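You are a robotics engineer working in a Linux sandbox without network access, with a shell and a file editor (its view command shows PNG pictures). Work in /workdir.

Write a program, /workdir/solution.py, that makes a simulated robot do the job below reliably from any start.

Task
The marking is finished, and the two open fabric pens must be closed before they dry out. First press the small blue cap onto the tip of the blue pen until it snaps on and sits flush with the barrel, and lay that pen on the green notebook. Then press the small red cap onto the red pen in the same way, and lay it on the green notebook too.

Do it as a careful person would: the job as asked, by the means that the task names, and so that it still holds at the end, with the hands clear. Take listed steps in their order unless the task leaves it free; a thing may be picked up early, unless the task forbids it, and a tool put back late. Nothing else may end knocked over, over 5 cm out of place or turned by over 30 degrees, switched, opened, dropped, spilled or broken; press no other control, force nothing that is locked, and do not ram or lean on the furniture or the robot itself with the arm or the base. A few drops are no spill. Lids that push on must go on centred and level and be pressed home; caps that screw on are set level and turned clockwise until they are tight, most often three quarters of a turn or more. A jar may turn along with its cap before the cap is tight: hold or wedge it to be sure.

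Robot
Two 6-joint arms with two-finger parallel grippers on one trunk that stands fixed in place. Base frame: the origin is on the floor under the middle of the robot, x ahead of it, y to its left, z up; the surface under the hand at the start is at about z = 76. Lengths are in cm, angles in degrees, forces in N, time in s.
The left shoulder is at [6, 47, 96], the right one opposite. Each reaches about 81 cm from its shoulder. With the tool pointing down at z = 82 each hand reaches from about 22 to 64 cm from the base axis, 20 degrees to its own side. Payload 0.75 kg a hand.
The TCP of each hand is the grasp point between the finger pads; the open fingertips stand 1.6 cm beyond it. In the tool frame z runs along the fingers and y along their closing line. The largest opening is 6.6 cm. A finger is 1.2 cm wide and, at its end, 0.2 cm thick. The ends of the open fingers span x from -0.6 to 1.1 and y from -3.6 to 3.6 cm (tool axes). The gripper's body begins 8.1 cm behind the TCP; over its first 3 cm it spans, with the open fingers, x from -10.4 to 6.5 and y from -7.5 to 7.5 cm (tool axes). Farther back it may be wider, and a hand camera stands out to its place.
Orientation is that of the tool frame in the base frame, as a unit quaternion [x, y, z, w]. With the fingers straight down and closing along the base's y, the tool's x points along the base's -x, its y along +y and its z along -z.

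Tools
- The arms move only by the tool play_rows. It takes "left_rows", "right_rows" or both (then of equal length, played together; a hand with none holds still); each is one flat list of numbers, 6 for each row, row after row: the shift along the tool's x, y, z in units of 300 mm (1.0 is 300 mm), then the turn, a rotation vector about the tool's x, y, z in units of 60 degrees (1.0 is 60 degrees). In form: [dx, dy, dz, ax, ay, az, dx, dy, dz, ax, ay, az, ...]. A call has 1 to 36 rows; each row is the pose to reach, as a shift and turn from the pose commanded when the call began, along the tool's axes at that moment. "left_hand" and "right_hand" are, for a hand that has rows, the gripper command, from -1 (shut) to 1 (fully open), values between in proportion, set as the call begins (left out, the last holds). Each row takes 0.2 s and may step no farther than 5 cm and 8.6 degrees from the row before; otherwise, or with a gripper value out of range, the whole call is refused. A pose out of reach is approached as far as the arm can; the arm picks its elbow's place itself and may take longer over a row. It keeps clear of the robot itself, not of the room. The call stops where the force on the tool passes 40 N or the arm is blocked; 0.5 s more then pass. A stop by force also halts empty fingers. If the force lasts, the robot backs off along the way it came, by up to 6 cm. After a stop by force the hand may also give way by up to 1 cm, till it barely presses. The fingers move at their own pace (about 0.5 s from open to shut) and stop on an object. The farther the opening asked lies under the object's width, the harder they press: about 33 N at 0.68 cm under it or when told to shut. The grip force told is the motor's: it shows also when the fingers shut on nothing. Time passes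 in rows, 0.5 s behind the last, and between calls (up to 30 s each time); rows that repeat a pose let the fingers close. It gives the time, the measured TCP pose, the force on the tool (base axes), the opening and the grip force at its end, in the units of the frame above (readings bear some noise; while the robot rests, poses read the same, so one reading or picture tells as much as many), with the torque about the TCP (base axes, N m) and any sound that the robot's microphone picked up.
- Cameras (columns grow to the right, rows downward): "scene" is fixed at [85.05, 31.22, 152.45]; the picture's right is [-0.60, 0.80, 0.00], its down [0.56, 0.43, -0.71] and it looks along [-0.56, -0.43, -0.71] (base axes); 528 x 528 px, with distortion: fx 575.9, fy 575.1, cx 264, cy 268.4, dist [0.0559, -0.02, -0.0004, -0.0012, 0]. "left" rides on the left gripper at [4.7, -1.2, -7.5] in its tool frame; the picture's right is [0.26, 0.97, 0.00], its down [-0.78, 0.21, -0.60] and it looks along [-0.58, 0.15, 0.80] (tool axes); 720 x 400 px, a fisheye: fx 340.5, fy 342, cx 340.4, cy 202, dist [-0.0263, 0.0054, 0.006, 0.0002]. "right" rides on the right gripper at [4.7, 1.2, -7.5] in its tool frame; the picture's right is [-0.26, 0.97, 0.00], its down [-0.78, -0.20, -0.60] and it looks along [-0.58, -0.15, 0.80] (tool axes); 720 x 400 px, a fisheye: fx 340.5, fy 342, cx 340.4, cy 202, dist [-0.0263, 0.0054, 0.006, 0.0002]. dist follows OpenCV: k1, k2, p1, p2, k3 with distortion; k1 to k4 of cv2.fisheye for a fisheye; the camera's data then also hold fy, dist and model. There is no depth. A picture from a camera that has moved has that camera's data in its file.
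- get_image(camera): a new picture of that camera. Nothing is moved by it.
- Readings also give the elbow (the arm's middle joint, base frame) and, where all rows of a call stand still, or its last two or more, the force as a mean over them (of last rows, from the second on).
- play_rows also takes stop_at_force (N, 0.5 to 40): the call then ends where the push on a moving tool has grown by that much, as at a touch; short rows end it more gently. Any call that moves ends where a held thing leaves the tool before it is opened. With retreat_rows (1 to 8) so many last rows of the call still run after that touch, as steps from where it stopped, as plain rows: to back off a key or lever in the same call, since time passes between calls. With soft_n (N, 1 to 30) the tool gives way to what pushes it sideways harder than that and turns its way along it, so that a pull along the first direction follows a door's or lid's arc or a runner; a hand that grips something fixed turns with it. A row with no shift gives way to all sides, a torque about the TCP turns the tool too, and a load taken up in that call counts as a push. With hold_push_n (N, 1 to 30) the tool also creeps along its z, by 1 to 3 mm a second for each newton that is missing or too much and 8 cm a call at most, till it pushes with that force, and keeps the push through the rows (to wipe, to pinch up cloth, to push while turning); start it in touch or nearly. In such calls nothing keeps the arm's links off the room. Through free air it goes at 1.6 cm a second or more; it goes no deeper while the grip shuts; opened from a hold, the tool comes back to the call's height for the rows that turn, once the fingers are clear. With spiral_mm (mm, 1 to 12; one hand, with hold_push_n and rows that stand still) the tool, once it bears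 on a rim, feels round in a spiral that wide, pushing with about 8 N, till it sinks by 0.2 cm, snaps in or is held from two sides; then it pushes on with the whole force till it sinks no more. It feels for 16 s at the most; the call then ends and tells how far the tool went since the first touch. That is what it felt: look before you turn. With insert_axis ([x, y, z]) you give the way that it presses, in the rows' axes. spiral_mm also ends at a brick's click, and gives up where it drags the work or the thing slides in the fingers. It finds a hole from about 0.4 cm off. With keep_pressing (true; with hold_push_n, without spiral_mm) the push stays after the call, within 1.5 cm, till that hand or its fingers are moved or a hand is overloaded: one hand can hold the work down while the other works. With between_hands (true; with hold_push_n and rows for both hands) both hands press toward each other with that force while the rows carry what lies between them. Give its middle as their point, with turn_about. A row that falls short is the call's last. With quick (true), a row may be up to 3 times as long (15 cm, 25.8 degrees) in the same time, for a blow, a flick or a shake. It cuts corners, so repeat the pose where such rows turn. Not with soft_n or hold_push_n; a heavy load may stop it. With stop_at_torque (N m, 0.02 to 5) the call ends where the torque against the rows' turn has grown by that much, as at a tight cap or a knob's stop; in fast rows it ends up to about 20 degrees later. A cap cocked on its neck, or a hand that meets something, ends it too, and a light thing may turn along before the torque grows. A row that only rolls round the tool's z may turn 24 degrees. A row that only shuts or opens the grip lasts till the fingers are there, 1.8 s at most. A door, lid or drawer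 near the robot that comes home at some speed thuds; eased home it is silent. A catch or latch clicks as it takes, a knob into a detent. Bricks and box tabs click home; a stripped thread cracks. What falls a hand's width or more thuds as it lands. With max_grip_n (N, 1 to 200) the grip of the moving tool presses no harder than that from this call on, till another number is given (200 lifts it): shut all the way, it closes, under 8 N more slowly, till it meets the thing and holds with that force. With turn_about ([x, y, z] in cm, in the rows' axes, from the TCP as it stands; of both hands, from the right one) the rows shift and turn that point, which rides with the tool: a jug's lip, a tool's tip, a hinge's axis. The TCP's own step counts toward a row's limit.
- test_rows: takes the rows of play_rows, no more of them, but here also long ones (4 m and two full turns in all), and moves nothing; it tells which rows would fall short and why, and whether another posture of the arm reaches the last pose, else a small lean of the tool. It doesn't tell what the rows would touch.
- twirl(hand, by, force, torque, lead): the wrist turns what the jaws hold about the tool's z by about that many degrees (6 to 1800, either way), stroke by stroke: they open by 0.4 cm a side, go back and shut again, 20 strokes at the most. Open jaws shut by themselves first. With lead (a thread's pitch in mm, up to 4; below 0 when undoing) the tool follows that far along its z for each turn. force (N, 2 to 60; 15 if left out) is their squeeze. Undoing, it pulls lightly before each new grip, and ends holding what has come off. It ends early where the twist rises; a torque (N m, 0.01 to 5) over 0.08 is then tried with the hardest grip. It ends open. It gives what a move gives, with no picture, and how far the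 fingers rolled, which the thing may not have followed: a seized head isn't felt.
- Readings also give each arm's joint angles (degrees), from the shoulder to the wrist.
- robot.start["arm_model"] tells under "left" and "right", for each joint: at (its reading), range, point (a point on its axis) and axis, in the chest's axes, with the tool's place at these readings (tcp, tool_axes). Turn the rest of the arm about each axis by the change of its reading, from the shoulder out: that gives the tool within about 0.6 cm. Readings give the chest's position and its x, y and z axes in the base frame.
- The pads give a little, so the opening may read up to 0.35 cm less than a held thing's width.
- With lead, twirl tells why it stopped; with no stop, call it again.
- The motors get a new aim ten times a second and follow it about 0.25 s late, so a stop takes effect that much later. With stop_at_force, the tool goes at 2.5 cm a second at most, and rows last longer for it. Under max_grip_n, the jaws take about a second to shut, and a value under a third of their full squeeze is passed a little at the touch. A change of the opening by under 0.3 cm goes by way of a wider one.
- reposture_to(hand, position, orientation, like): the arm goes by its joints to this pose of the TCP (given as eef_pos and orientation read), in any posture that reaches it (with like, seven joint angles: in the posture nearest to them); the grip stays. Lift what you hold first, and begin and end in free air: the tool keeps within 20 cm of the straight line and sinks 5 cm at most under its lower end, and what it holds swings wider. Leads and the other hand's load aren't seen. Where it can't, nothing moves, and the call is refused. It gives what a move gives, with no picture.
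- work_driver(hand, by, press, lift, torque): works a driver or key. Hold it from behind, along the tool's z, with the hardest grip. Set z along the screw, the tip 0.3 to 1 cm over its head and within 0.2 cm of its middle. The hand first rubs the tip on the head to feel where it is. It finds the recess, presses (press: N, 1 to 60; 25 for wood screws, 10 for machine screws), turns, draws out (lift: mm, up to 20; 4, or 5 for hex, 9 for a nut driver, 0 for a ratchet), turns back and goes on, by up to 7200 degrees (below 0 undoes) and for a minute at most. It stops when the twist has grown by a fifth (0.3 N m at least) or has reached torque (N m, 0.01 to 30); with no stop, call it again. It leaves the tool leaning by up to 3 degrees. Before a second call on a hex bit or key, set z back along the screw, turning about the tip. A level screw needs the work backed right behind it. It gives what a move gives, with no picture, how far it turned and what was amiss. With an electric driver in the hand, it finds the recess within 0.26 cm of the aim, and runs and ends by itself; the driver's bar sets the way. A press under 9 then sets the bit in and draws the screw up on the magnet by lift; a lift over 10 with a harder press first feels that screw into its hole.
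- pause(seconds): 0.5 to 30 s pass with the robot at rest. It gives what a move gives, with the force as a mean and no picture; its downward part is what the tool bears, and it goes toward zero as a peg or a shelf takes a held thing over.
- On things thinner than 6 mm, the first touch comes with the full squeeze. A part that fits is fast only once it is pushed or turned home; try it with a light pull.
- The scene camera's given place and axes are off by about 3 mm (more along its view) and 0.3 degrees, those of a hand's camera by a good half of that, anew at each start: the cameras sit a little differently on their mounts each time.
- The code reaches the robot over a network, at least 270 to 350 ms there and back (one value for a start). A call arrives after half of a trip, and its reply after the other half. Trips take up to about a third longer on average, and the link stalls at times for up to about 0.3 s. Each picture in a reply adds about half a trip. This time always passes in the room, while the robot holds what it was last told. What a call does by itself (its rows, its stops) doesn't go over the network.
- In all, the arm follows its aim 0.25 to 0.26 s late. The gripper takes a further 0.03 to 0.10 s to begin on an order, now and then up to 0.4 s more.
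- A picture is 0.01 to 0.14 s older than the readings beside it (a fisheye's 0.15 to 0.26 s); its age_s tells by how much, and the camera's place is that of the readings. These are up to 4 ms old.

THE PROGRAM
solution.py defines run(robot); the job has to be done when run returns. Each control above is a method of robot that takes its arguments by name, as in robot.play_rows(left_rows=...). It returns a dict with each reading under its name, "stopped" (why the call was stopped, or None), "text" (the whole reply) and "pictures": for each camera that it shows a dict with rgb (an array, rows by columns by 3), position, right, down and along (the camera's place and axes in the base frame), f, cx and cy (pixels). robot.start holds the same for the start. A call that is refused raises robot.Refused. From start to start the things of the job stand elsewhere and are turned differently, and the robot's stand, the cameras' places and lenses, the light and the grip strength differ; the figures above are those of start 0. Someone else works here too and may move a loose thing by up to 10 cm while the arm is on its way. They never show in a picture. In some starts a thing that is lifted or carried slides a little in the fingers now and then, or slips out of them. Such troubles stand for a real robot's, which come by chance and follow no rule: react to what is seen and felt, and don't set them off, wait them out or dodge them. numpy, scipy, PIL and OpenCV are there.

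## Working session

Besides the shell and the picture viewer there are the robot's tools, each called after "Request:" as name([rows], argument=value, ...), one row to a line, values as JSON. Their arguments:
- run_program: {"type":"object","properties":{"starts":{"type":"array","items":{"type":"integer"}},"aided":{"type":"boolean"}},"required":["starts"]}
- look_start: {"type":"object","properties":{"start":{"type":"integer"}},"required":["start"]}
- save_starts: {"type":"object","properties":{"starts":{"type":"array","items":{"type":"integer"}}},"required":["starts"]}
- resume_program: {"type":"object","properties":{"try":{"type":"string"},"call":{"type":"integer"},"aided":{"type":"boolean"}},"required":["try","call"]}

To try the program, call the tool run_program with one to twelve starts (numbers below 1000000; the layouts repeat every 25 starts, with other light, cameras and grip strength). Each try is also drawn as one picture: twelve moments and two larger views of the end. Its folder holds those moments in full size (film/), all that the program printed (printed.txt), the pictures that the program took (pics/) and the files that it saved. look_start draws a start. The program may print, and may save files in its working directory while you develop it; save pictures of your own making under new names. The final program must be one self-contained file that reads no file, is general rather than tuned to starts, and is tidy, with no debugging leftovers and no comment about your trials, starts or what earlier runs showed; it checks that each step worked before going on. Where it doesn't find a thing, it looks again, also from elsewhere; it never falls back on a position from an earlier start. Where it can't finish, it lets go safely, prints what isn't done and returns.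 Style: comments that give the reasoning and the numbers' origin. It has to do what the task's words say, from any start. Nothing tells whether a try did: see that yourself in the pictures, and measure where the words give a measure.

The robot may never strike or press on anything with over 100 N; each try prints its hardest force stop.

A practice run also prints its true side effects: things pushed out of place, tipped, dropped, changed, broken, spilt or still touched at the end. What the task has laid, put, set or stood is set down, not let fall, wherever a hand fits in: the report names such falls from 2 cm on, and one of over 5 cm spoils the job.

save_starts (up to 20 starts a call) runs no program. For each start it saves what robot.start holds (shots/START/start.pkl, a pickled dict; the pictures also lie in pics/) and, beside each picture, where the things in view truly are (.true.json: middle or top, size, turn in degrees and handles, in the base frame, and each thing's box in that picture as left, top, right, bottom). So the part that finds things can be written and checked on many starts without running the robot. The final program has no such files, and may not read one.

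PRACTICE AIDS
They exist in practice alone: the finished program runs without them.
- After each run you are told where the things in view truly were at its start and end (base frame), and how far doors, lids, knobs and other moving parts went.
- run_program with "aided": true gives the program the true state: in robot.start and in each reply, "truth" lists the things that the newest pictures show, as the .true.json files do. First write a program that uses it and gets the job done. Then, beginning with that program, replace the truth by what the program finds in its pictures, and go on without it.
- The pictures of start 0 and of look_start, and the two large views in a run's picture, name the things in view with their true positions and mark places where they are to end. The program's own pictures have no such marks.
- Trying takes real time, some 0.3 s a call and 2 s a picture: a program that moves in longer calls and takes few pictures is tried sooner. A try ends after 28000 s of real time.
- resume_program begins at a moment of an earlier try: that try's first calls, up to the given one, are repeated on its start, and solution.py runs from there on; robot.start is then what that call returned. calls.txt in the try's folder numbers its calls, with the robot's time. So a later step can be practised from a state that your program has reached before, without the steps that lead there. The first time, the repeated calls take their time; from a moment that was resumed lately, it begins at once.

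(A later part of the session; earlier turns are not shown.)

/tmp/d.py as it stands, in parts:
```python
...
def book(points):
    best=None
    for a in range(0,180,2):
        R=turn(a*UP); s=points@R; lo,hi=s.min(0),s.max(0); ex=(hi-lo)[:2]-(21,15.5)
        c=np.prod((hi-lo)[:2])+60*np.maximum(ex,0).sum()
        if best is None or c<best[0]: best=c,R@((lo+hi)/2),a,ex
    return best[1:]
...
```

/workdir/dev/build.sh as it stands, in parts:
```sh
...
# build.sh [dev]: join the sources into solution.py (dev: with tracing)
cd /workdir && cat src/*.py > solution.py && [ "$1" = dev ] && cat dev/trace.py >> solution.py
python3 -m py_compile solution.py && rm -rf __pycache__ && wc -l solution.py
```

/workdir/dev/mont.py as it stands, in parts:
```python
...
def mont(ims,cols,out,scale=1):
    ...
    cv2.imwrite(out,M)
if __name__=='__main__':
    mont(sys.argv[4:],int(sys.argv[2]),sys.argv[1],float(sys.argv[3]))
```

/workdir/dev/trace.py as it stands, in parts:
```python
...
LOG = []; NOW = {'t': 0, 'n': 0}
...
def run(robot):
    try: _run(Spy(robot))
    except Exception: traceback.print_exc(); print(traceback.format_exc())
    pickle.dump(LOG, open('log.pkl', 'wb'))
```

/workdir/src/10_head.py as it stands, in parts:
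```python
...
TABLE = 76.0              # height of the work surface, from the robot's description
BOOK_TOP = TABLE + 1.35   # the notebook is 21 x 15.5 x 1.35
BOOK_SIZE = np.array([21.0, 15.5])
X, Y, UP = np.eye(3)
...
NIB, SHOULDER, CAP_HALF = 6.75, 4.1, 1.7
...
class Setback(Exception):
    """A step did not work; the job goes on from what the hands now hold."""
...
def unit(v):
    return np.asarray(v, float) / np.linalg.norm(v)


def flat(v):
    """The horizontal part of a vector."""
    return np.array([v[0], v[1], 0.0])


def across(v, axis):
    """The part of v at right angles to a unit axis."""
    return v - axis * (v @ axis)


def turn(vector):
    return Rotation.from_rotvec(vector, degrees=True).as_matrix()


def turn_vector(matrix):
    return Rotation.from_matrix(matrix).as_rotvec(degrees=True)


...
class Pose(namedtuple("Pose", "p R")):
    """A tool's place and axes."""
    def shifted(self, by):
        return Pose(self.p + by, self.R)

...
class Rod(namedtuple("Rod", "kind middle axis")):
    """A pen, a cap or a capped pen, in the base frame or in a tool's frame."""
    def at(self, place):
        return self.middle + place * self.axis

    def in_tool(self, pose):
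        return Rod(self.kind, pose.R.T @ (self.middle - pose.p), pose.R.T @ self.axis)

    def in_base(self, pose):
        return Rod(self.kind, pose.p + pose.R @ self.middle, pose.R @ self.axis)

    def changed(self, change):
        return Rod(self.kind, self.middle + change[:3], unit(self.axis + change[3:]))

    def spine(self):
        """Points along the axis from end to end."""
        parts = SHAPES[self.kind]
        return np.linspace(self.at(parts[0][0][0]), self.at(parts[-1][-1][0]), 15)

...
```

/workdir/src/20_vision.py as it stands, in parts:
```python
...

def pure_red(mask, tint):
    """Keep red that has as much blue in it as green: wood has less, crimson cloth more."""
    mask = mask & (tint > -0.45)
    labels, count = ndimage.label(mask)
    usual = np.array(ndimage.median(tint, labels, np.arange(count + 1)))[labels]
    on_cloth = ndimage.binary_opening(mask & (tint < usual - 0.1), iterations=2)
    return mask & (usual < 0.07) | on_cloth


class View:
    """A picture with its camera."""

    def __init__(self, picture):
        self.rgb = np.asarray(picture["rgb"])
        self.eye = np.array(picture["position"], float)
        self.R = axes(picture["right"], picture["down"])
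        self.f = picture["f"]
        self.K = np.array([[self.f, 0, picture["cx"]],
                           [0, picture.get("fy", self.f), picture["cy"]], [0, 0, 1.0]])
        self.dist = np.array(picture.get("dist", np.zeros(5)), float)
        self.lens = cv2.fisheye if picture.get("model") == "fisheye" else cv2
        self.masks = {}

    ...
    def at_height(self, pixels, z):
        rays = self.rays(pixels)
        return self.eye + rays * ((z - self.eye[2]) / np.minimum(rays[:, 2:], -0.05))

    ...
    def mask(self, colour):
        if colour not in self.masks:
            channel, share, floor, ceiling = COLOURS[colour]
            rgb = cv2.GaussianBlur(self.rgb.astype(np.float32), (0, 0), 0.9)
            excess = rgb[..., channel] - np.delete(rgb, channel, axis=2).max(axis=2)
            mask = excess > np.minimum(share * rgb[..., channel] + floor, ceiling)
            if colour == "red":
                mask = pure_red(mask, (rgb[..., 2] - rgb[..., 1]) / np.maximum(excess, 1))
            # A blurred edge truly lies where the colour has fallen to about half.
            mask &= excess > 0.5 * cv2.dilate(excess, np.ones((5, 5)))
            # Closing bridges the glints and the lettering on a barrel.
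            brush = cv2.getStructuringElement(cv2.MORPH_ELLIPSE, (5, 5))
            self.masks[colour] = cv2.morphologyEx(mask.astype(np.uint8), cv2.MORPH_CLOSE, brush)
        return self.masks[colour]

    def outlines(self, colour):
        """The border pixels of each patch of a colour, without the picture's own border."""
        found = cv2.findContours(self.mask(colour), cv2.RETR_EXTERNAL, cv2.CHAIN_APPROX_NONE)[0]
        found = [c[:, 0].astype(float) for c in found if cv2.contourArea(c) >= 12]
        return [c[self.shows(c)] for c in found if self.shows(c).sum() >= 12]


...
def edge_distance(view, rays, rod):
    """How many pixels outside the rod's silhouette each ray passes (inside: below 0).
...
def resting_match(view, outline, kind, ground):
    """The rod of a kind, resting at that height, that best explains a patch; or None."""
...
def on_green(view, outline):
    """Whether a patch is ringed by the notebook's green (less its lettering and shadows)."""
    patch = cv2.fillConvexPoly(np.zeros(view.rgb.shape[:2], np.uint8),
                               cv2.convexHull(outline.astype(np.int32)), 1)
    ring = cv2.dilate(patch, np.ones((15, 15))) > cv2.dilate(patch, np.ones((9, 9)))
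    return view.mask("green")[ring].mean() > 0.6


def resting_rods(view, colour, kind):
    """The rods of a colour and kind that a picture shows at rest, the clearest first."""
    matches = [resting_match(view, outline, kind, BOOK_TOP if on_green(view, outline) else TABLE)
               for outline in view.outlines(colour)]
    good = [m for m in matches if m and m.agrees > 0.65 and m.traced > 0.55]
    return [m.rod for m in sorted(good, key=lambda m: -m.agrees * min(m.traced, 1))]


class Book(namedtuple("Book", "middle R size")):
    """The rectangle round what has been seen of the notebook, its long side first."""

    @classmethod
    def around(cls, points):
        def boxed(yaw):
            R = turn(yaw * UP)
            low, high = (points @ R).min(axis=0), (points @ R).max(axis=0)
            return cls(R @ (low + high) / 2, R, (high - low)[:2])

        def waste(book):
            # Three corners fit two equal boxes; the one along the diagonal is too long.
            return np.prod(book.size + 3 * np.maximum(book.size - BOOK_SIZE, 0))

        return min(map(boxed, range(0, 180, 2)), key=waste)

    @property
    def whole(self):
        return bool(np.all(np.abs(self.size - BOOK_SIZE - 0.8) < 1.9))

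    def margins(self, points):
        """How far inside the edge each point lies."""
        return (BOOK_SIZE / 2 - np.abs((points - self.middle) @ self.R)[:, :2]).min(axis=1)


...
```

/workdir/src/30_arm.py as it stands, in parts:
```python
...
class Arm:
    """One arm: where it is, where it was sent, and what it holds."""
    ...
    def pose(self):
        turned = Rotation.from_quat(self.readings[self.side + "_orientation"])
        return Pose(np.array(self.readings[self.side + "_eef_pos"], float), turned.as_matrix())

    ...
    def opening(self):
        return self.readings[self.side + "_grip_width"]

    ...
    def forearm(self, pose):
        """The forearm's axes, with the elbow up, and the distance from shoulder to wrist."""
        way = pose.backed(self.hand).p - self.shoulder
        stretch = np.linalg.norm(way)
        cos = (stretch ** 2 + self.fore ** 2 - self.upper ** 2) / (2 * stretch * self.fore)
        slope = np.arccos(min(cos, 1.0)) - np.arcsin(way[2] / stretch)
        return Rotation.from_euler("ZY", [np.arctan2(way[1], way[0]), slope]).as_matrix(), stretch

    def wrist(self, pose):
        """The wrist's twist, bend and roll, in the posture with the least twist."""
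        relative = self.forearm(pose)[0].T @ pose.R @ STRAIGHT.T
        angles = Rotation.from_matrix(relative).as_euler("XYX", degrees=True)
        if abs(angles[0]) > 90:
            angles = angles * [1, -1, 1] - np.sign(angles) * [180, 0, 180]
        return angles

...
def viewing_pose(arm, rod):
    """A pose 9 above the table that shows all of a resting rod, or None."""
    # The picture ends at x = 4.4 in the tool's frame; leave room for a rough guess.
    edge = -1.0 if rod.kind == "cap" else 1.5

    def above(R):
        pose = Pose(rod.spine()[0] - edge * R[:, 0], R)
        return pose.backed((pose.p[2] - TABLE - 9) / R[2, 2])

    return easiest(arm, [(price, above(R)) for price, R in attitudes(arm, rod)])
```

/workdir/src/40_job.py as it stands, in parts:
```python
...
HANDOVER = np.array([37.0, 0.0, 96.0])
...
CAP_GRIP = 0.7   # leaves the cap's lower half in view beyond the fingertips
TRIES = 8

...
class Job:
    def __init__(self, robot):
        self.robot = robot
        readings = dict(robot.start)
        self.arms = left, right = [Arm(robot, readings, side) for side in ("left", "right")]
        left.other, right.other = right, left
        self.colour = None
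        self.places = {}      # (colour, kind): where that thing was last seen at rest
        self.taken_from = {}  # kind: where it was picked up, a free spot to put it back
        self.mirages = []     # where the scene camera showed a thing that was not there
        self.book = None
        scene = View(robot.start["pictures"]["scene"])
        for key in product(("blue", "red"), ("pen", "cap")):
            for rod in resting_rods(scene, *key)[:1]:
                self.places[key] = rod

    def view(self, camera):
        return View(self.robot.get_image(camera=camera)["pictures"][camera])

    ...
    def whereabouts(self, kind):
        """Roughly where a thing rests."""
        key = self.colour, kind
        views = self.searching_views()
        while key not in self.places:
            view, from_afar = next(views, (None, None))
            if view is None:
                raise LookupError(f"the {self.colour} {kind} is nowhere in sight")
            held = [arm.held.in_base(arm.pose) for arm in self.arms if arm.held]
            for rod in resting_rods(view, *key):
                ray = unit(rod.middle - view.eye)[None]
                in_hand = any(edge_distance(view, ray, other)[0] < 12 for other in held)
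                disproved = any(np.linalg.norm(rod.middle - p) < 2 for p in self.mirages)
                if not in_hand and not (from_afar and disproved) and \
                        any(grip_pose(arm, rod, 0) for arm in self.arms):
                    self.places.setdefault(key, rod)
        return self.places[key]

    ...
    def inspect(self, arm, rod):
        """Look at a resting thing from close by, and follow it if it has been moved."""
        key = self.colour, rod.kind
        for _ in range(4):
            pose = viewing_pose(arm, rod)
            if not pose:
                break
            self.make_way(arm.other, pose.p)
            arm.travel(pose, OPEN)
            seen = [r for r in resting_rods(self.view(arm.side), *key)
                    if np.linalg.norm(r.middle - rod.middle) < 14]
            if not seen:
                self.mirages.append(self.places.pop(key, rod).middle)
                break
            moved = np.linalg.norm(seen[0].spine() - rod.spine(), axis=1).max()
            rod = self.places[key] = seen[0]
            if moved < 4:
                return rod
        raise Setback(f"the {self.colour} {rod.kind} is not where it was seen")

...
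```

```bash
cd /workdir && cat > /tmp/e.py <<'E'
for f in ('src/10_head','src/20_vision','dev/draw'): exec(open(f'{f}.py').read())
pure_red=lambda m,t: m&(t>-.45)
v=View(pickle.load(open(f'shots/20/start.pkl','rb'))['pictures']['scene']); print(v.at_height([[365,55],[480,85],[50,110],[290,195]],76))
tr=[];fa=[]
for s in range(40):
    d=f'shots/{s}'; st=pickle.load(open(d+'/start.pkl','rb')); T=json.load(open(d+'/pics/000_scene.true.json'))['things']
    for c in ('scene','left','right'):
        v=View(st['pictures'][c]); rgb=cv2.GaussianBlur(v.rgb.astype(np.float32),(0,0),.9)
        for o in v.outlines('red'):
            m=cv2.fillPoly(np.zeros(rgb.shape[:2],np.uint8),[o.astype(np.int32)],1)&v.mask('red'); a=rgb[m>0]
            e=a[:,0]-a[:,1:].max(1); a=a[e>=np.median(e)]; t=np.median((a[:,2]-a[:,1])/(a[:,0]-a[:,1:].max(1)))
            p=v.at_height(o,77).mean(0); true=min(np.linalg.norm(t_['centre']-p) for t_ in T if 'pen' in t_['name'])<7
            (tr if true else fa).append((round(float(t),3),s,c,len(a)*2))
print(sorted(tr)[-12:],sorted(tr)[:5]); print(len(fa),sorted(fa)[:70])
print({t['name'] for s in range(40) for t in json.load(open(f'shots/{s}/pics/000_scene.true.json'))['things']})
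mont([f'shots/{s}/pics/000_scene.png' for s in (5,30,1,13,17,3)],3,'/tmp/m.png')
E
python3 /tmp/e.py
```

```text
[[ 75.94 -71.36  76.  ]
 [ 52.59 -79.83  76.  ]
 [100.   -10.38  76.  ]
 [ 51.58 -28.09  76.  ]]
[(0.007, 31, 'scene', 108), (0.008, 31, 'scene', 388), (0.009, 15, 'left', 320), (0.009, 25, 'right', 262), (0.011, 7, 'left', 1084), (0.011, 15, 'scene', 198), (0.013, 16, 'scene', 236), (0.014, 15, 'left', 1518), (0.015, 20, 'left', 1934), (0.017, 25, 'right', 574), (0.034, 3, 'scene', 126), (0.059, 3, 'scene', 528)] [(-0.072, 30, 'left', 52), (-0.059, 12, 'left', 14), (-0.054, 8, 'right', 1174), (-0.049, 20, 'scene', 964), (-0.045, 13, 'scene', 450)]
319 [(-0.427, 18, 'left', 26), (-0.032, 20, 'scene', 74), (-0.002, 20, 'scene', 48), (-0.001, 20, 'scene', 80), (0.004, 22, 'right', 84), (0.018, 22, 'left', 32), (0.023, 22, 'right', 96), (0.03, 20, 'scene', 28), (0.049, 24, 'right', 50), (0.054, 22, 'left', 120), (0.057, 17, 'scene', 132), (0.059, 20, 'right', 94), (0.06, 33, 'right', 24), (0.063, 17, 'scene', 44), (0.063, 22, 'right', 240), (0.068, 20, 'scene', 820), (0.071, 34, 'right', 56), (0.075, 22, 'right', 536), (0.075, 22, 'right', 700), (0.075, 33, 'right', 28), (0.076, 13, 'right', 84), (0.076, 22, 'right', 38022), (0.079, 13, 'right', 336), (0.079, 17, 'right', 84), (0.079, 17, 'scene', 40), (0.084, 22, 'right', 440), (0.085, 13, 'right', 464), (0.093, 8, 'scene', 48), (0.093, 19, 'right', 96), (0.093, 20, 'scene', 24952), (0.094, 13, 'right', 23852), (0.099, 24, 'right', 34), (0.099, 29, 'left', 102), (0.101, 20, 'scene', 3394), (0.101, 24, 'right', 96), (0.102, 22, 'left', 950), (0.103, 8, 'right', 246), (0.104, 13, 'scene', 5742), (0.104, 17, 'scene', 1974), (0.107, 8, 'right', 136), (0.107, 18, 'right', 138), (0.108, 33, 'scene', 94), (0.108, 34,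 'left', 1930), (0.109, 8, 'right', 60), (0.11, 8, 'right', 1294), (0.112, 34, 'right', 404), (0.113, 0, 'right', 24), (0.113, 8, 'right', 13054), (0.114, 38, 'left', 62), (0.115, 17, 'scene', 22744), (0.116, 13, 'right', 554), (0.116, 33, 'scene', 2006), (0.117, 11, 'right', 116), (0.119, 20, 'right', 486), (0.119, 34, 'scene', 7414), (0.12, 13, 'right', 1730), (0.12, 22, 'scene', 10492), (0.12, 26, 'right', 92), (0.123, 17, 'scene', 826), (0.123, 17, 'scene', 914), (0.125, 6, 'scene', 9316), (0.126, 10, 'right', 132), (0.126, 29, 'right', 80), (0.127, 6, 'left', 302), (0.127, 18, 'right', 56), (0.127, 34, 'right', 384), (0.127, 34, 'right', 19646), (0.129, 29, 'right', 1150), (0.129, 33, 'scene', 288), (0.132, 5, 'scene', 210)]
{'blue fabric pen', 'pocket welt piece', 'notebook', 'pattern weight', 'pen cap', 'red fabric pen'}
```

View /tmp/m.png

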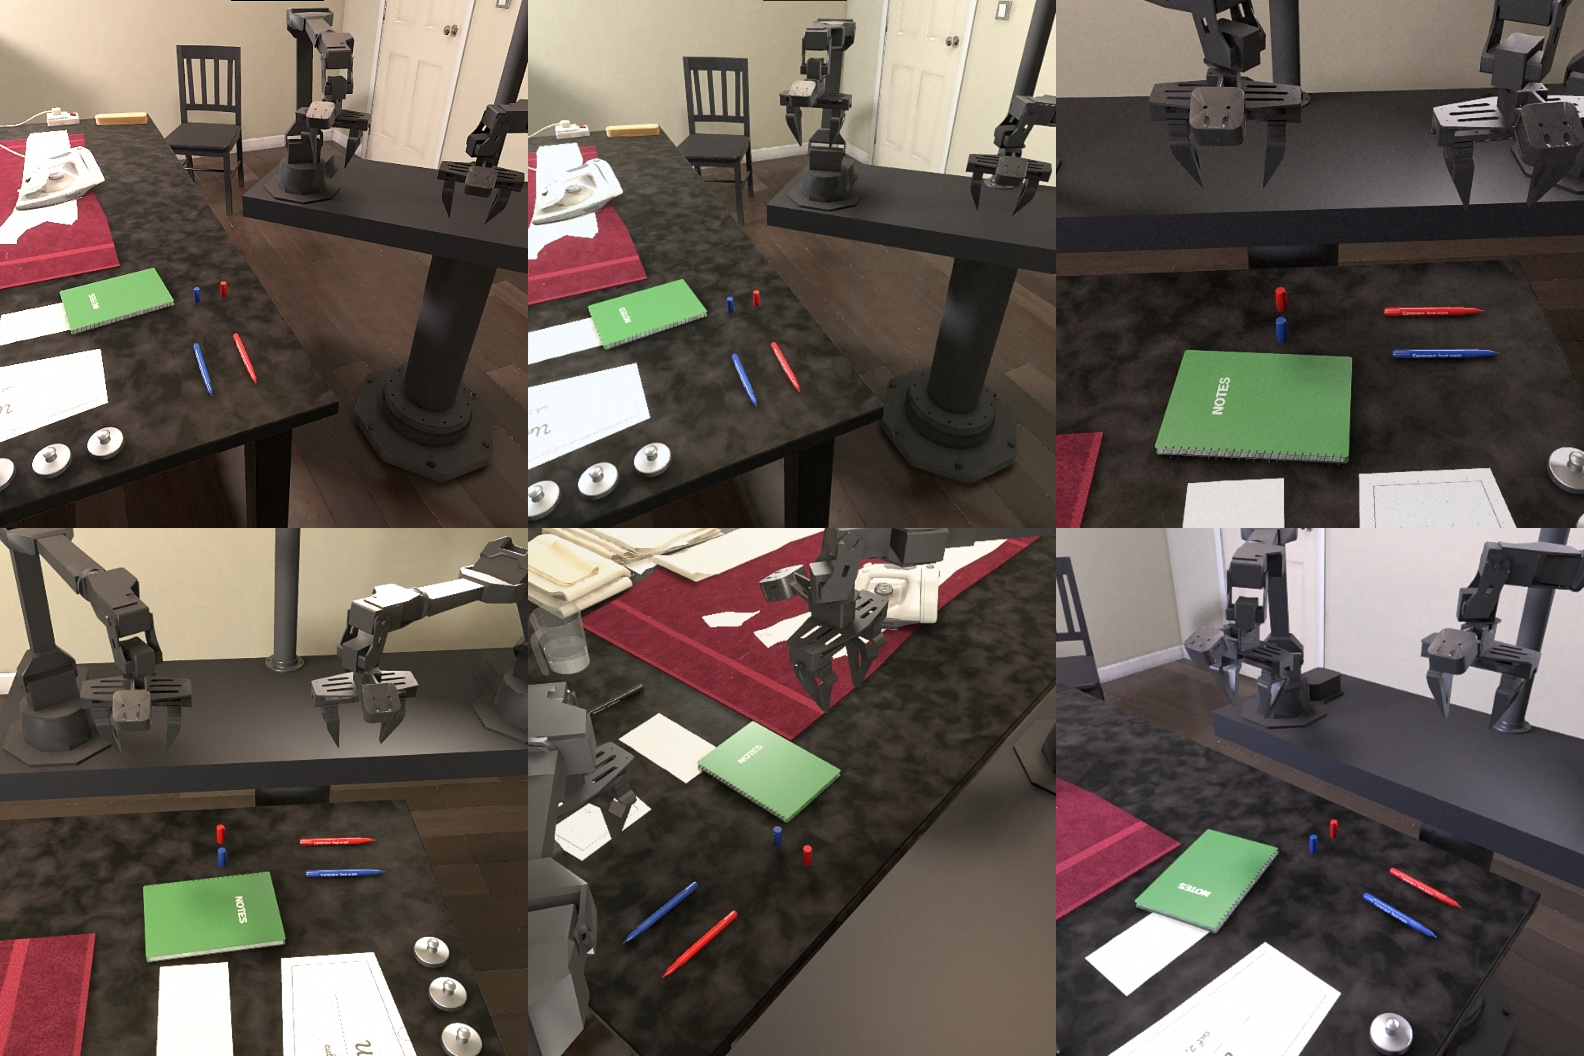

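```bash
cd /workdir && python3 - <<'E'
def sub(f,*pairs):
    s=open(f).read()
    for a,b in zip(pairs[::2],pairs[1::2]):
        assert s.count(a)==1,(f,a,s.count(a)); s=s.replace(a,b)
    open(f,'w').write(s)
open('dev/sub.py','w').write('''def sub(f,*pairs):
    f={'h':'src/10_head.py','v':'src/20_vision.py','a':'src/30_arm.py','j':'src/40_job.py'}.get(f,f); s=open(f).read()
    for a,b in zip(pairs[::2],pairs[1::2]):
        if isinstance(a,tuple):
            assert s.count(a[0])==1,(f,a,s.count(a[0])); i=s.index(a[0]); j=s.index(a[1],i+1); s=s[:i]+b+s[j:]
        else:
            assert s.count(a)==1,(f,a,s.count(a)); s=s.replace(a,b)
    open(f,'w').write(s)
''')
exec(open('dev/sub.py').read())
sub('v',('def pure_red','class View:'),'''def pure_red(mask, excess, tint):
    """Keep red with as much blue in it as green (no tint): wood has less, crimson cloth more."""
    mask = mask & (tint > -0.45 * excess)
    patch = ndimage.label(mask)[0]
    sums = [np.bincount(patch.ravel(), (excess * other).ravel()) for other in (tint, excess)]
    usual = (sums[0] / sums[1])[patch]   # each patch's tint as a share of its excess
    on_cloth = ndimage.binary_opening(mask & (tint < (usual - 0.1) * excess), iterations=2)
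    return mask & (usual < 0.1) | on_cloth


''',
'mask = pure_red(mask, (rgb[..., 2] - rgb[..., 1]) / np.maximum(excess, 1))','mask = pure_red(mask, excess, rgb[..., 2] - rgb[..., 1])',
('def resting_rods','class Book'),'''def resting_rods(view, colour, kind, near, reach):
    """The rods of a colour and kind that rest within reach of a point, the nearest first."""
    matches = [resting_match(view, outline, kind, BOOK_TOP if on_green(view, outline) else TABLE)
               for outline in view.outlines(colour)]
    rods = [m.rod for m in matches if m and m.agrees > 0.65 and m.traced > 0.55]
    rods.sort(key=lambda rod: np.linalg.norm(rod.middle - near))
    return [rod for rod in rods if np.linalg.norm(rod.middle - near) < reach]


''')
sub('a','''    edge = -1.0 if rod.kind == "cap" else 1.5
''','''    edge = 1.5
    if rod.kind == "cap":
        edge, rod = -1.0, rod._replace(axis=UP)
''')
sub('j',('        for key in product(("blue", "red")','    def view('),'''        # Nothing else here is blue, so the blue things tell where the work lies.
        self.site = HANDOVER
        for key in product(("blue", "red"), ("pen", "cap")):
            for rod in resting_rods(scene, *key, self.site, SITE_SIZE)[:1]:
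                self.places[key] = rod
                if key[0] == "blue":
                    self.site = rod.middle

''','TRIES = 8','SITE_SIZE = 65   # how far from the rest a thing of the job is looked for\nTRIES = 8',
'for rod in resting_rods(view, *key):','for rod in resting_rods(view, *key, self.site, SITE_SIZE):',
('            seen = [r for r in','            if not seen'),'            seen = resting_rods(self.view(arm.side), *key, rod.middle, 14)\n',
('            moved = np.linalg.norm(seen[0]','        raise Setback(f"the {self.colour} {rod.kind} is not where'),'''            moved = np.linalg.norm(seen[0].spine() - rod.spine(), axis=1).max()
            rod = self.places[key] = seen[0]
            if moved < 5:
                return rod
''')
E
dev/build.sh dev; python3 dev/t_scene.py | cut -c1-220;  python3 dev/t_reach.py | grep -c None
```

```text
1130 solution.py
shots/2 0.1s ['FALSE blue cap [39.35 -8.9  76.51] 1.00 1.13', "MISSING blue {'blue fabric pen'}"]
shots/4 0.2s ['FALSE blue cap [39.14 -9.06 76.57] 1.00 1.19', "MISSING blue {'blue fabric pen'}", 'FALSE red cap [ 56.05 -80.57  76.16] 1.00 0.58']
shots/8 0.1s ['blue pen cap as cap [ 0.72 -0.69  0.03] 1.00 0.88', 'FALSE red cap [ 74.63 -86.9   76.63] 1.00 1.00']
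shots/9 0.2s ['blue pen cap as cap [-0.69  0.72  0.02] 1.00 1.13', 'FALSE red cap [ 53.79 -76.57  76.18] 1.00 0.55']
shots/11 0.1s ['red pen cap as cap [ 0.68 -0.73  0.03] 0.98 1.06']
shots/17 0.2s ['FALSE red cap [ 57.47 -44.19  76.36] 1.00 0.62', 'FALSE red cap [ 55.58 -56.12  76.34] 1.00 0.83']
shots/20 0.2s ['FALSE red cap [ 80.79 -53.9   76.76] 0.69 0.86', 'FALSE red cap [ 82.94 -53.31  76.66] 0.95 1.00', 'FALSE red cap [ 74.48 -86.01  76.44] 1.00 0.76']
shots/30 0.1s ['red red fabric pen as pen [-0.74 -0.67  0.  ] 1.00 0.88']
shots/33 0.2s ['FALSE red cap [ 76.14 -90.2   76.64] 0.95 1.18']
[0.59 1.   0.99] [1.7  1.   1.18] [0.07 0.91 0.76]
0
```

```bash
cd /workdir && cat > dev/mock.py <<'E'
"""Kinematic mock for logic tests: python3 dev/mock.py start [trouble seed]"""
import glob,sys
for f in sorted(glob.glob('src/*.py')): exec(open(f).read())
import pickle,json,os
V=os.environ.get('V')
if V: exec(open('dev/trace.py').read().replace("pickle.dump(LOG, open('log.pkl', 'wb'))","pass"))
np.set_printoptions(precision=2,suppress=True,linewidth=200)
class Mock:
    class Refused(Exception): pass
    def __init__(s,n,seed=None):
        s.start=st=pickle.load(open(f'shots/{n}/start.pkl','rb')); T=json.load(open(f'shots/{n}/pics/000_scene.true.json'))['things']
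        s.rng=None if seed is None else np.random.default_rng(seed)
        s.cmd={h:Pose(np.array(st[h+'_eef_pos']),Rotation.from_quat(st[h+'_orientation']).as_matrix()) for h in('left','right')}; s.pose=dict(s.cmd)
        s.mount={h:(s.pose[h].R.T@(View(st['pictures'][h]).eye-s.pose[h].p),s.pose[h].R.T@View(st['pictures'][h]).R) for h in s.cmd}
        s.w={h:6.6 for h in s.cmd}; s.held={h:None for h in s.cmd}; s.o={}; s.t=0; s.pics=0; s.calls=0
        for c in('blue','red'):
            t=[t for t in T if c in t['name']][0]; a=np.radians(t['yaw']+90); s.o[c,'pen']=Rod('pen',np.array(t['centre']),np.array([np.cos(a),np.sin(a),0]))
        for c,t in zip(('red','blue'),sorted([t for t in T if 'cap' in t['name']],key=lambda t:t['centre'][0])): s.o[c,'cap']=Rod('cap',np.array(t['centre']),UP)
        t=[t for t in T if t['name']=='notebook'][0]; s.book=Book(np.array(t['centre']),turn((t['yaw']+90)*UP),BOOK_SIZE); s.rays={}; s.n=n
        if s.rng: s.events={int(k):s.rng.choice(['drop','move','slide']) for k in s.rng.integers(2,170,3)}
        else: s.events={}
    def ground(s,p): return BOOK_TOP if s.book.margins(p[None])[0]>0 else TABLE
    def drop(s,k,far):
        r=s.o[k]; m=r.middle.copy(); ax=r.axis
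        if far: m[:2]+=s.rng.normal(size=2)*4; ax=turn(s.rng.uniform(0,360)*UP)@X
        stands=r.kind=='cap' and ax[2]>.9
        m[2]=s.ground(m)+(1.7 if stands else .55)
        if not far and r.middle[2]-m[2]>1: print('FELL',k,r.middle[2]-m[2])
        s.o[k]=Rod(r.kind,m,UP if stands else unit(flat(ax)))
    def play_rows(s,**k):
        h='left' if 'left_rows' in k else 'right'; o='left' if h=='right' else 'right'; rows=np.reshape(k[h+'_rows'],(-1,6)); p,R=prev=s.cmd[h]; rep={'stopped':None,'text':'t:'}; s.calls+=1
        assert 1<=len(rows)<=36
        arm=Arm(s,s.start,h)
        for r in rows:
            c=Pose(p+R@r[:3]*30,R@turn(r[3:]*60))
            if np.linalg.norm(c.p-prev.p)>5 or np.linalg.norm(turn_vector(prev.R.T@c.R))>8.6: raise RuntimeError(('step',c.p-prev.p,turn_vector(prev.R.T@c.R)))
            w=arm.wrist(c); st=arm.forearm(c)[1]
            if st>59 or st<17 or not -105<w[1]<126 or abs(w[2])>175 and abs(w[1])>4 or np.abs(w-arm.wrist(prev)).max()>30 and abs(w[1])>4 and abs(arm.wrist(prev)[1])>4: print('KIN',s.calls,h,c.p,w,arm.wrist(prev),st)
            prev=c
        s.cmd[h]=c; s.t+=.2*len(rows)+.85
        low=min((c.p+c.R@[x,y,1.6])[2] for x in(-.4,.9) for y in(-.7,.7)); s.pose[h]=c=c.shifted(UP*max(0,s.ground(c.p)-low))
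        if s.held[h]:
            key,r=s.held[h]; s.o[key]=r.in_base(c)
            pen=s.o.get((key[0],'pen'))
            if key[1]=='cap':
                d=s.o[key].at(-CAP_HALF)-pen.at(SHOULDER)
                if np.linalg.norm(across(d,pen.axis))<.35 and -1<d@pen.axis<0:
                    rep['heard']='snap'; del s.o[key]; s.o[key[0],'pen']=pen._replace(kind='capped'); s.held[h]=None; s.held[o]=(s.held[o][0],s.held[o][1]._replace(kind='capped'))
        if h+'_hand' in k:
            w=3.3*(k[h+'_hand']+1); s.w[h]=w
            if w<.5:
                for key,r in s.o.items():
                    t=r.in_tool(c); sp=np.linspace(*t.spine()[[0,-1]],80)
                    if np.any((abs(sp[:,0]-.25)<.6)&(abs(sp[:,1])<1.4)&(sp[:,2]<1.55)&(sp[:,2]>-1)): s.held[h]=key,Rod(r.kind,across(t.middle,Y),unit(across(t.axis,Y))); s.w[h]=.9
            elif s.held[h]:
                key=s.held[h][0]; s.held[h]=None
                if not(s.held[o] and s.held[o][0]==key): s.drop(key,False)
        e=s.events.pop(s.calls,None)
        if e in('drop','slide'):
            if s.held[h] and len(rows)>3 and h+'_hand' not in k and not (s.n==5 and e=='drop'):
                print('EVENT',e,s.calls,h,s.held[h][0],end=' ')
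                key=s.held[h][0]
                if e=='drop': s.drop(key,True); s.held[h]=None; s.w[h]=0; rep['stopped']='left the hand'
                else: r=s.held[h][1]; s.held[h]=key,r._replace(middle=r.middle-.5*r.axis)
                print(s.o[key].middle,s.o[key].axis)
            else: s.events[s.calls+1]=e
        elif e=='move':
            d=turn(s.rng.uniform(0,360)*UP)@X*s.rng.uniform(3,10); free=[k for k,r in s.o.items() if r.middle[2]<78 and r.kind!='capped' and all(not x or x[0]!=k for x in s.held.values())]; i=s.rng.integers(len(free)+1)
            if i<len(free):
                if s.book.margins(s.o[free[i]].spine()+d).max()<-1: s.o[free[i]]=s.o[free[i]].changed(np.r_[d,0,0,0]); print('EVENT move',s.calls,free[i],d)
            elif not any(r.kind=='capped' and r.middle[2]<79 for r in s.o.values()) and d[0]>0: s.book=s.book._replace(middle=s.book.middle+d); print('EVENT book',s.calls,d)
        for a in s.cmd: rep.update({a+'_eef_pos':list(s.pose[a].p),a+'_orientation':Rotation.from_matrix(s.pose[a].R).as_quat(),a+'_grip_width':s.w[a]})
        rep['t']=s.t; return rep
    def get_image(s,camera):
        pic=dict(s.start['pictures'][camera]); s.pics+=1; s.t+=.5
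        if camera!='scene':
            P=s.pose[camera]; e,R=s.mount[camera]; pic['position']=P.p+P.R@e; pic['right'],pic['down'],pic['along']=(P.R@R).T
        v=View(pic); H,W=v.rgb.shape[:2]
        if camera not in s.rays: yy,xx=np.mgrid[:H,:W]; s.rays[camera]=v.rays(np.c_[xx.ravel(),yy.ravel()])@v.R
        rays=s.rays[camera]@v.R.T; im=np.full((H*W,3),50,np.uint8)
        im[(rays[:,2]<0)&(s.book.margins(v.eye+rays*((BOOK_TOP-v.eye[2])/rays[:,2:]))>0)]=(110,200,110)
        for (c,_),r in sorted(s.o.items(),key=lambda kv:-np.linalg.norm(kv[1].middle-v.eye)):
            d=r.spine()-v.eye; n=np.linalg.norm(d,axis=1); i=np.flatnonzero((rays@(d/n[:,None]).T>np.cos(1.1/n)).any(1))
            if len(i): im[i[edge_distance(v,rays[i],r)<.5]]=(40,70,170) if c=='blue' else (220,50,50)
        pic['rgb']=im.reshape(H,W,3); return {'pictures':{camera:pic},'text':'taken','stopped':None}
if __name__=='__main__':
  for a in sys.argv[1:]:
    m=Mock(*map(int,a.split(':'))); print('=====',a); run(m)
    ok=len(m.o)==2 and all(m.book.margins(r.spine()).min()>0 and r.middle[2]<78.2 for r in m.o.values())
    print('OK' if ok else 'FAILED',f't {m.t:.0f} calls {m.calls} pics {m.pics}',[round(float(m.book.margins(r.spine()).min()),1) for r in m.o.values()])
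E
V=1 python3 dev/mock.py 0 2>&1 | cut -c1-250 | head -70
```

```text
===== 0
0 0s resting_rods view0 blue pen [37.  0. 96.] 65 -> [pen[42.12 13.77 76.62][ 0.04  1.   -0.  ]] 
0 0s resting_rods view0 blue cap [42.12 13.77 76.62] 65 -> [cap[37.82 -7.09 77.68][0.01 0.   1.  ]] 
0 0s resting_rods view0 red pen [37.82 -7.09 77.68] 65 -> [pen[34.14 13.78 76.66][ 0.03  1.   -0.01]] 
0 0s resting_rods view0 red cap [37.82 -7.09 77.68] 65 -> [cap[31.89 -7.02 77.75][0.01 0.02 1.  ]] 
1 0s find_book  -> None [ 51.58 -14.7   76.85] [21.14 15.6 ]
3 4s resting_rods view3 blue pen [42.12 13.77 76.62] 14 -> [pen[41.3  13.71 76.5 ][0.05 1.   0.  ]] 
4 7s settle left P[41.41 15.85 79.91]z[ 0.  0. -1.]x[-0.05 -1.    0.  ] -> None  at [41.41 15.85 79.21] lead [0. 0. 0.]
5 7s locate view5 blue pen[41.3  13.71 76.5 ][0.05 1.   0.  ]  -> pen[41.3  13.69 76.51][ 0.05  1.   -0.  ] a1.00 t0.96 
6 10s settle left P[41.41 15.84 79.41]z[ 0.  0. -1.]x[-0.05 -1.    0.  ] -> None  at [41.41 15.84 79.41] lead [0. 0. 0.]
13 17s lower left 76.41 -> True  at [41.41 15.84 77.81] lead [0. 0. 0.]
14 19s grip left pen[41.3  13.69 76.51][ 0.05  1.   -0.  ] -> None  held pen[2.15 0.   1.3 ][-1.  0.  0.] w0.9
18 28s resting_rods view18 blue cap [37.82 -7.09 77.68] 14 -> [cap[36.99 -7.01 77.75][-0. -0.  1.]] 
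19 31s settle right P[37.14 -6.82 81.85]z[ 0.  0. -1.]x[-0.61 -0.79  0.  ] -> None  at [37.14 -6.82 81.15] lead [ 0. -0.  0.]
20 31s locate view20 blue cap[36.99 -7.01 77.75][-0. -0.  1.]  -> cap[37.   -7.   77.69][0. 0. 1.] a1.00 t1.23 
21 34s settle right P[37.16 -6.8  79.29]z[ 0.  0. -1.]x[-0.61 -0.79  0.  ] -> None  at [37.16 -6.8  79.29] lead [ 0. -0.  0.]
22 35s grip right cap[37.   -7.   77.69][0. 0. 1.] -> None  held cap[0.25 0.   1.6 ][-0.  0. -1.] w0.9
24 37s locate view24 blue cap[37.   -7.   85.69][0. 0. 1.]  -> cap[37.   -7.   85.69][0. 0. 1.] a1.00 t1.22 
24 37s locate view24 blue cap[37.   -7.   85.69][0. 0. 1.]  -> cap[37.  -7.  85.7][0. 0. 1.] a1.00 t1.22 
24 37s regard  right -> view24  held cap[ 0.25 -0.    1.6 ][-0.  0. -1.] w0.9
26 40s locate view26 blue pen[36.6  21.25 85.27][ 0.77 -0.64 -0.  ]  -> pen[36.6  21.25 85.29][ 0.77 -0.64 -0.  ] a1.00 t0.96 
26 40s locate view26 blue pen[36.6  21.25 85.27][ 0.77 -0.64 -0.  ]  -> pen[36.6  21.25 85.29][ 0.77 -0.64 -0.  ] a1.00 t0.96 
26 40s regard  left -> view26  held pen[ 2.14 -0.    1.28][-1.  0.  0.] w0.9
30 46s sight_pen  left right [0. 0. 0. 0. 0. 0.] -> [pen[ 36.03 -13.02  90.9 ][0.   0.01 1.  ], [ 0.06 -0.01 -0.08  0.    0.01  0.  ]]  held pen[ 2.17 -0.01  1.25][-1. -0.  0.] w0.9 cap[ 0.19 -0.01  1.7 ][-0.01 -0.   -1.  ] w0.9 OFF [-0.  0.  0.] gap
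31 49s settle right P[ 36.15 -12.82 102.05]z[ 0.01 -0.   -1.  ]x[-0.66 -0.75 -0.  ] -> None  at [ 36.15 -12.82 102.05] lead [ 0. -0.  0.]
33 49s sight_pen  left right [ 0.06 -0.01 -0.08  0.    0.01  0.  ] -> [pen[ 36.05 -13.    90.89][0.   0.01 1.  ], [ 0.07  0.03 -0.1   0.    0.    0.  ]]  held pen[ 2.16 -0.    1.28][-1.  0. -0.] w0.9 cap[ 0.17 -0.02  1.72][-0.01 -0.   -1.  ] w0.9 OFF
43 60s press  left right pen[ 36.05 -13.    90.89][0.   0.01 1.  ] -> None 
48 68s locate view48 blue capped[37. -0. 96.][0.31 0.21 0.93]  -> capped[37.01 -0.03 95.98][0.31 0.21 0.93] a1.00 t1.06 
48 68s locate view48 blue capped[37. -0. 96.][0.31 0.21 0.93]  -> capped[37.02 -0.03 95.98][0.31 0.21 0.93] a1.00 t1.06 
48 68s regard  left -> view48  held capped[2.17 0.   1.32][-1.   -0.   -0.01] w0.9
51 74s locate view51 blue capped[37.01 -0.03 95.98][0.31 0.21 0.93]  -> capped[37.02 -0.01 96.01][0.31 0.2  0.93] a1.00 t1.04 
53 76s locate view53 blue capped[37.02 -0.01 96.01][0.31 0.2  0.93]  -> capped[37.01 -0.02 96.02][0.31 0.21 0.93] a1.00 t1.03 
54 79s settle right P[36.02 -1.15 94.7 ]z[ 0.55  0.83 -0.  ]x[-0.13  0.08 -0.99] -> None  at [36.02 -1.15 94.7 ] lead [ 0. -0.  0.]
55 81s grip right capped[37.01 -0.02 96.02][0.31 0.21 0.93] -> None  held capped[-1.34  0.    1.48][-0.94  0.    0.34] w0.9
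58 89s hand_over  left 20 -> None 
58 89s laying_pose  right -> P[ 50.05 -12.2   78.88]z[ 0.3  -0.17 -0.94]x[-0.82  0.46 -0.34] 
60 94s locate view60 blue capped[ 51.59 -13.05  85.95][ 0.87 -0.48  0.  ]  -> capped[ 51.63 -13.1   85.85][ 0.88 -0.48  0.01] a1.00 t1.04 
60 94s locate view60 blue capped[ 51.59 -13.05  85.95][ 0.87 -0.48  0.  ]  -> capped[ 51.63 -13.1   85.84][ 0.88 -0.48  0.01] a1.00 t1.04 
60 94s regard  right -> view60  held capped[-1.36 -0.02  1.6 ][-0.94  0.    0.33] w0.9
61 94s laying_pose  right -> P[ 49.29 -15.07  79.01]z[ 0.29 -0.16 -0.94]x[-0.82  0.46 -0.33] 
63 98s settle right P[ 49.29 -15.07  81.51]z[ 0.29 -0.16 -0.94]x[-0.82  0.46 -0.33] -> None  at [ 49.29 -15.07  81.51] lead [ 0.  0. -0.]
72 108s lower right 76.51 -> True  at [ 49.29 -15.07  79.31] lead [ 0.  0. -0.]
76 113s resting_rods view76 blue capped [ 50.87 -15.97  78.25] 14 -> [capped[ 50.86 -15.96  77.72][ 0.87 -0.49  0.01]] 
77 113s lies_on_book  right -> True 
80 120s resting_rods view80 red pen [34.14 13.78 76.66] 14 -> [pen[33.3  13.69 76.51][0.05 1.   0.  ]] 
81 123s settle left P[33.41 15.84 79.91]z[ 0.  0. -1.]x[-0.05 -1.    0.  ] -> None  at [33.41 15.84 79.91] lead [0. 0. 0.]
82 123s locate view82 red pen[33.3  13.69 76.51][0.05 1.   0.  ]  -> pen[33.3  13.71 76.51][ 0.05  1.   -0.  ] a1.00 t0.95 
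83 126s settle left P[33.41 15.86 79.4 ]z[ 0.  0. -1.]x[-0.05 -1.    0.  ] -> None  at [33.41 15.86 79.4 ] lead [0. 0. 0.]
90 133s lower left 76.40 -> True  at [33.41 15.86 77.8 ] lead [0. 0. 0.]
91 135s grip left pen[33.3  13.71 76.51][ 0.05  1.   -0.  ] -> None  held pen[2.15 0.   1.29][-1.  0.  0.] w0.9
96 146s resting_rods view96 red cap [31.89 -7.02 77.75] 14 -> [cap[30.99 -7.01 77.73][-0. -0.  1.]] 
97 148s settle right P[31.13 -6.8  81.83]z[ 0.  0. -1.]x[-0.53 -0.85  0.  ] -> None  at [31.13 -6.8  81.83] lead [ 0. -0.  0.]
98 148s locate view98 red cap[30.99 -7.01 77.73][-0. -0.  1.]  -> cap[31.   -7.   77.71][0. 0. 1.] a1.00 t1.24 
99 151s settle right P[31.13 -6.79 79.31]z[ 0.  0. -1.]x[-0.53 -0.85  0.  ] -> None  at [31.13 -6.79 79.31] lead [ 0. -0.  0.]
100 153s grip right cap[31.   -7.   77.71][0. 0. 1.] -> None  held cap[0.25 0.   1.6 ][-0.  0. -1.] w0.9
102 155s locate view102 red cap[31.   -7.   85.71][0. 0. 1.]  -> cap[31.  -7.  85.7][0. 0. 1.] a1.00 t1.22 
102 155s locate view102 red cap[31.   -7.   85.71][0. 0. 1.]  -> cap[31.   -7.   85.69][0. 0. 1.] a1.00 t1.22 
102 155s regard  right -> view102  held cap[ 0.25 -0.    1.61][-0. -0. -1.] w0.9
104 157s locate view104 red pen[30.22 21.45 85.27][ 0.69 -0.73 -0.  ]  -> pen[30.19 21.47 85.26][ 0.69 -0.73  0.01] a1.00 t0.96 
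104 157s locate view104 red pen[30.22 21.45 85.27][ 0.69 -0.73 -0.  ]  -> pen[30.19 21.48 85.27][ 0.69 -0.73  0.01] a1.00 t0.96 
104 157s regard  left -> view104  held pen[ 2.19 -0.    1.3 ][-1.   -0.   -0.01] w0.9
108 163s sight_pen  left right [0. 0. 0. 0. 0. 0.] -> [pen[ 35.99 -13.    91.02][ 0. -0.  1.], [ 0.03 -0.03  0.04  0.    0.    0.  ]]  held pen[ 2.21 -0.01  1.25][-1. -0.  0.] w0.9 cap[ 0.23 -0.    1.63][-0. -0. -1.] w0.9 OFF [-0.03  0.05  0.  ] gap 
109 167s settle right P[ 36.19 -12.87 102.1 ]z[-0.  0. -1.]x[-0.66 -0.75 -0.  ] -> None  at [ 36.19 -12.87 102.1 ] lead [ 0. -0.  0.]
111 167s sight_pen  left right [ 0.03 -0.03  0.04  0.    0.    0.  ] -> [pen[ 36.01 -13.    91.01][ 0. -0.  1.], [ 0.02  0.   -0.01  0.    0.   -0.  ]]  held pen[ 2.17 -0.    1.29][-1. -0. -0.] w0.9 cap[ 0.23 -0.    1.64][-0. -0. -1.] w0.9 OFF [-0.  
121 178s press  left right pen[ 36.01 -13.    91.01][ 0. -0.  1.] -> None 
126 185s locate view126 red capped[37. -0. 96.][0.31 0.21 0.93]  -> capped[37.03 -0.02 96.01][0.31 0.21 0.93] a1.00 t1.06 
126 185s locate view126 red capped[37. -0. 96.][0.31 0.21 0.93]  -> capped[37.03 -0.03 96.01][0.31 0.21 0.93] a1.00 t1.06 
126 185s regard  left -> view126  held capped[2.16 0.   1.33][-1.  0. -0.] w0.9
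129 192s locate view129 red capped[37.03 -0.02 96.01][0.31 0.21 0.93]  -> capped[36.99 -0.03 96.  ][0.31 0.21 0.93] a1.00 t1.04 
131 194s locate view131 red capped[36.99 -0.03 96.  ][0.31 0.21 0.93]  -> capped[36.98 -0.03 95.99][0.31 0.2  0.93] a1.00 t1.02 
```

Request:
run_program(starts=[0], aided=true)

```text
start 0: the program ran to its end; ended at 280 s after 162 calls; force stops 0; side effects: blue pen is still touched; picture: runs/008_start0/film.png
truly, at the start (base frame, cm): blue fabric pen middle [41.3, 13.7, 76.5], turned -3.0 degrees; notebook middle [51.8, -14.4, 76.7], turned 76.0 degrees; red fabric pen middle [33.3, 13.7, 76.5], turned -3.0 degrees; pen cap middle [37.0, -7.0, 77.7], turned -90.0 degrees; pen cap middle [31.0, -7.0, 77.7], turned -90.0 degrees; pocket welt piece middle [67.0, -12.0, 76.1], its own corners [[58.0, -7.0, 76.0], [58.0, -16.9, 76.0], [75.9, -17.1, 76.1], [76.0, -7.1, 76.0]], 100% lying open; pattern weight middle [59.0, 23.5, 77.5], turned -90.0 degrees
truly, at the end (base frame, cm): blue fabric pen middle [28.7, 31.0, 96.2], turned -116.0 degrees; notebook middle [51.8, -14.4, 76.7], turned 76.0 degrees; red fabric pen middle [33.3, 13.7, 76.5], turned -3.0 degrees; pen cap middle [33.4, 27.7, 96.8], turned -109.0 degrees; pen cap middle [31.0, -7.0, 77.7], turned -90.0 degrees; pattern weight middle [66.5, 23.7, 77.5], turned -70.0 degrees
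.6, 93.8], -91.0, 19), ('red fab', [33.3, 13.7, 76.5], -3.0, 90), ('pen cap', [36.2, 2.7, 99.3], -77.0, 19), ('pen cap', [31.0, -7.0, 77.7], -90.0, 0)]
129 220s locate view129 blue capped[37.11 -0.13 96.12][0.15 0.32 0.94]  -> capped[37.16 -0.14 96.17][0.15 0.31 0.94] a0.62 t0.82 
129 220s locate view129 blue capped[37.11 -0.13 96.12][0.15 0.32 0.94]  -> capped[37.19 -0.16 96.22][0.15 0.31 0.94] a0.61 t0.83 
129 220s regard  left -> view129  held capped[-0.33  0.59  4.15][-0.98 -0.02 -0.18] w0.9
      TRUE [('blue fa', [34.6, 1.7, 93.7], -91.0, 19), ('red fab', [33.3, 13.7, 76.5], -3.0, 90), ('pen cap', [36.2, 2.8, 99.2], -77.0, 19), ('pen cap', [31.0, -7.0, 77.7], -90.0, 0)]
131 226s locate view131 blue capped[37.16 -0.14 96.17][0.15 0.31 0.94]  -> capped[33.88  0.92 96.23][0.22 0.29 0.93] a0.77 t0.12 
132 228s hand_over  left 20 RAISED Setback('the right hand does not see the pen held out to it')
Trying again: the right hand does not see the pen held out to it.
      TRUE [('blue fa', [34.6, 1.7, 93.7], -91.0, 19), ('red fab', [33.3, 13.7, 76.5], -3.0, 90), ('pen cap', [36.1, 2.8, 99.2], -77.0, 19), ('pen cap', [31.0, -7.0, 77.7], -90.0, 0)]
136 235s locate view136 blue capped[37.14 -0.06 96.02][0.15 0.31 0.94]  -> capped[37.17 -0.07 96.09][0.15 0.31 0.94] a0.62 t0.83 
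136 235s locate view136 blue capped[37.14 -0.06 96.02][0.15 0.31 0.94]  -> capped[37.22 -0.1  96.15][0.15 0.31 0.94] a0.61 t0.83 
136 235s regard  left -> view136  held capped[-0.4   0.59  4.17][-0.98 -0.02 -0.18] w0.9
      TRUE [('blue fa', [34.6, 1.8, 93.7], -91.0, 19), ('red fab', [33.3, 13.7, 76.5], -3.0, 90), ('pen cap', [36.1, 2.8, 99.1], -77.0, 19), ('pen cap', [31.0, -7.0, 77.7], -90.0, 0)]
138 241s locate view138 blue capped[37.17 -0.07 96.09][0.15 0.31 0.94]  -> capped[33.91  1.11 96.26][0.22 0.3  0.93] a0.78 t0.11 
139 243s hand_over  left 20 RAISED Setback('the right hand does not see the pen held out to it')
Giving up: the right hand does not see the pen held out to it. Not done: lay the blue pen on the notebook; cap the red pen; lay the red pen on the notebook; see that the blue pen still lies there.
142 251s settle left P[41.76 13.37 83.28]z[ 0.   -0.18 -0.98]x[ 0.02 -0.98  0.18] -> None  at [41.84 13.36 83.4 ] lead [-0.22  0.21 -0.83]
158 267s lower left 78.28 -> False  at [41.93 13.17 78.16] lead [-0.22  0.21 -0.83]
158 267s put_back  left RAISED Setback('nothing bears the thing where it was to be laid')
While withdrawing: nothing bears the thing where it was to be laid.
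```

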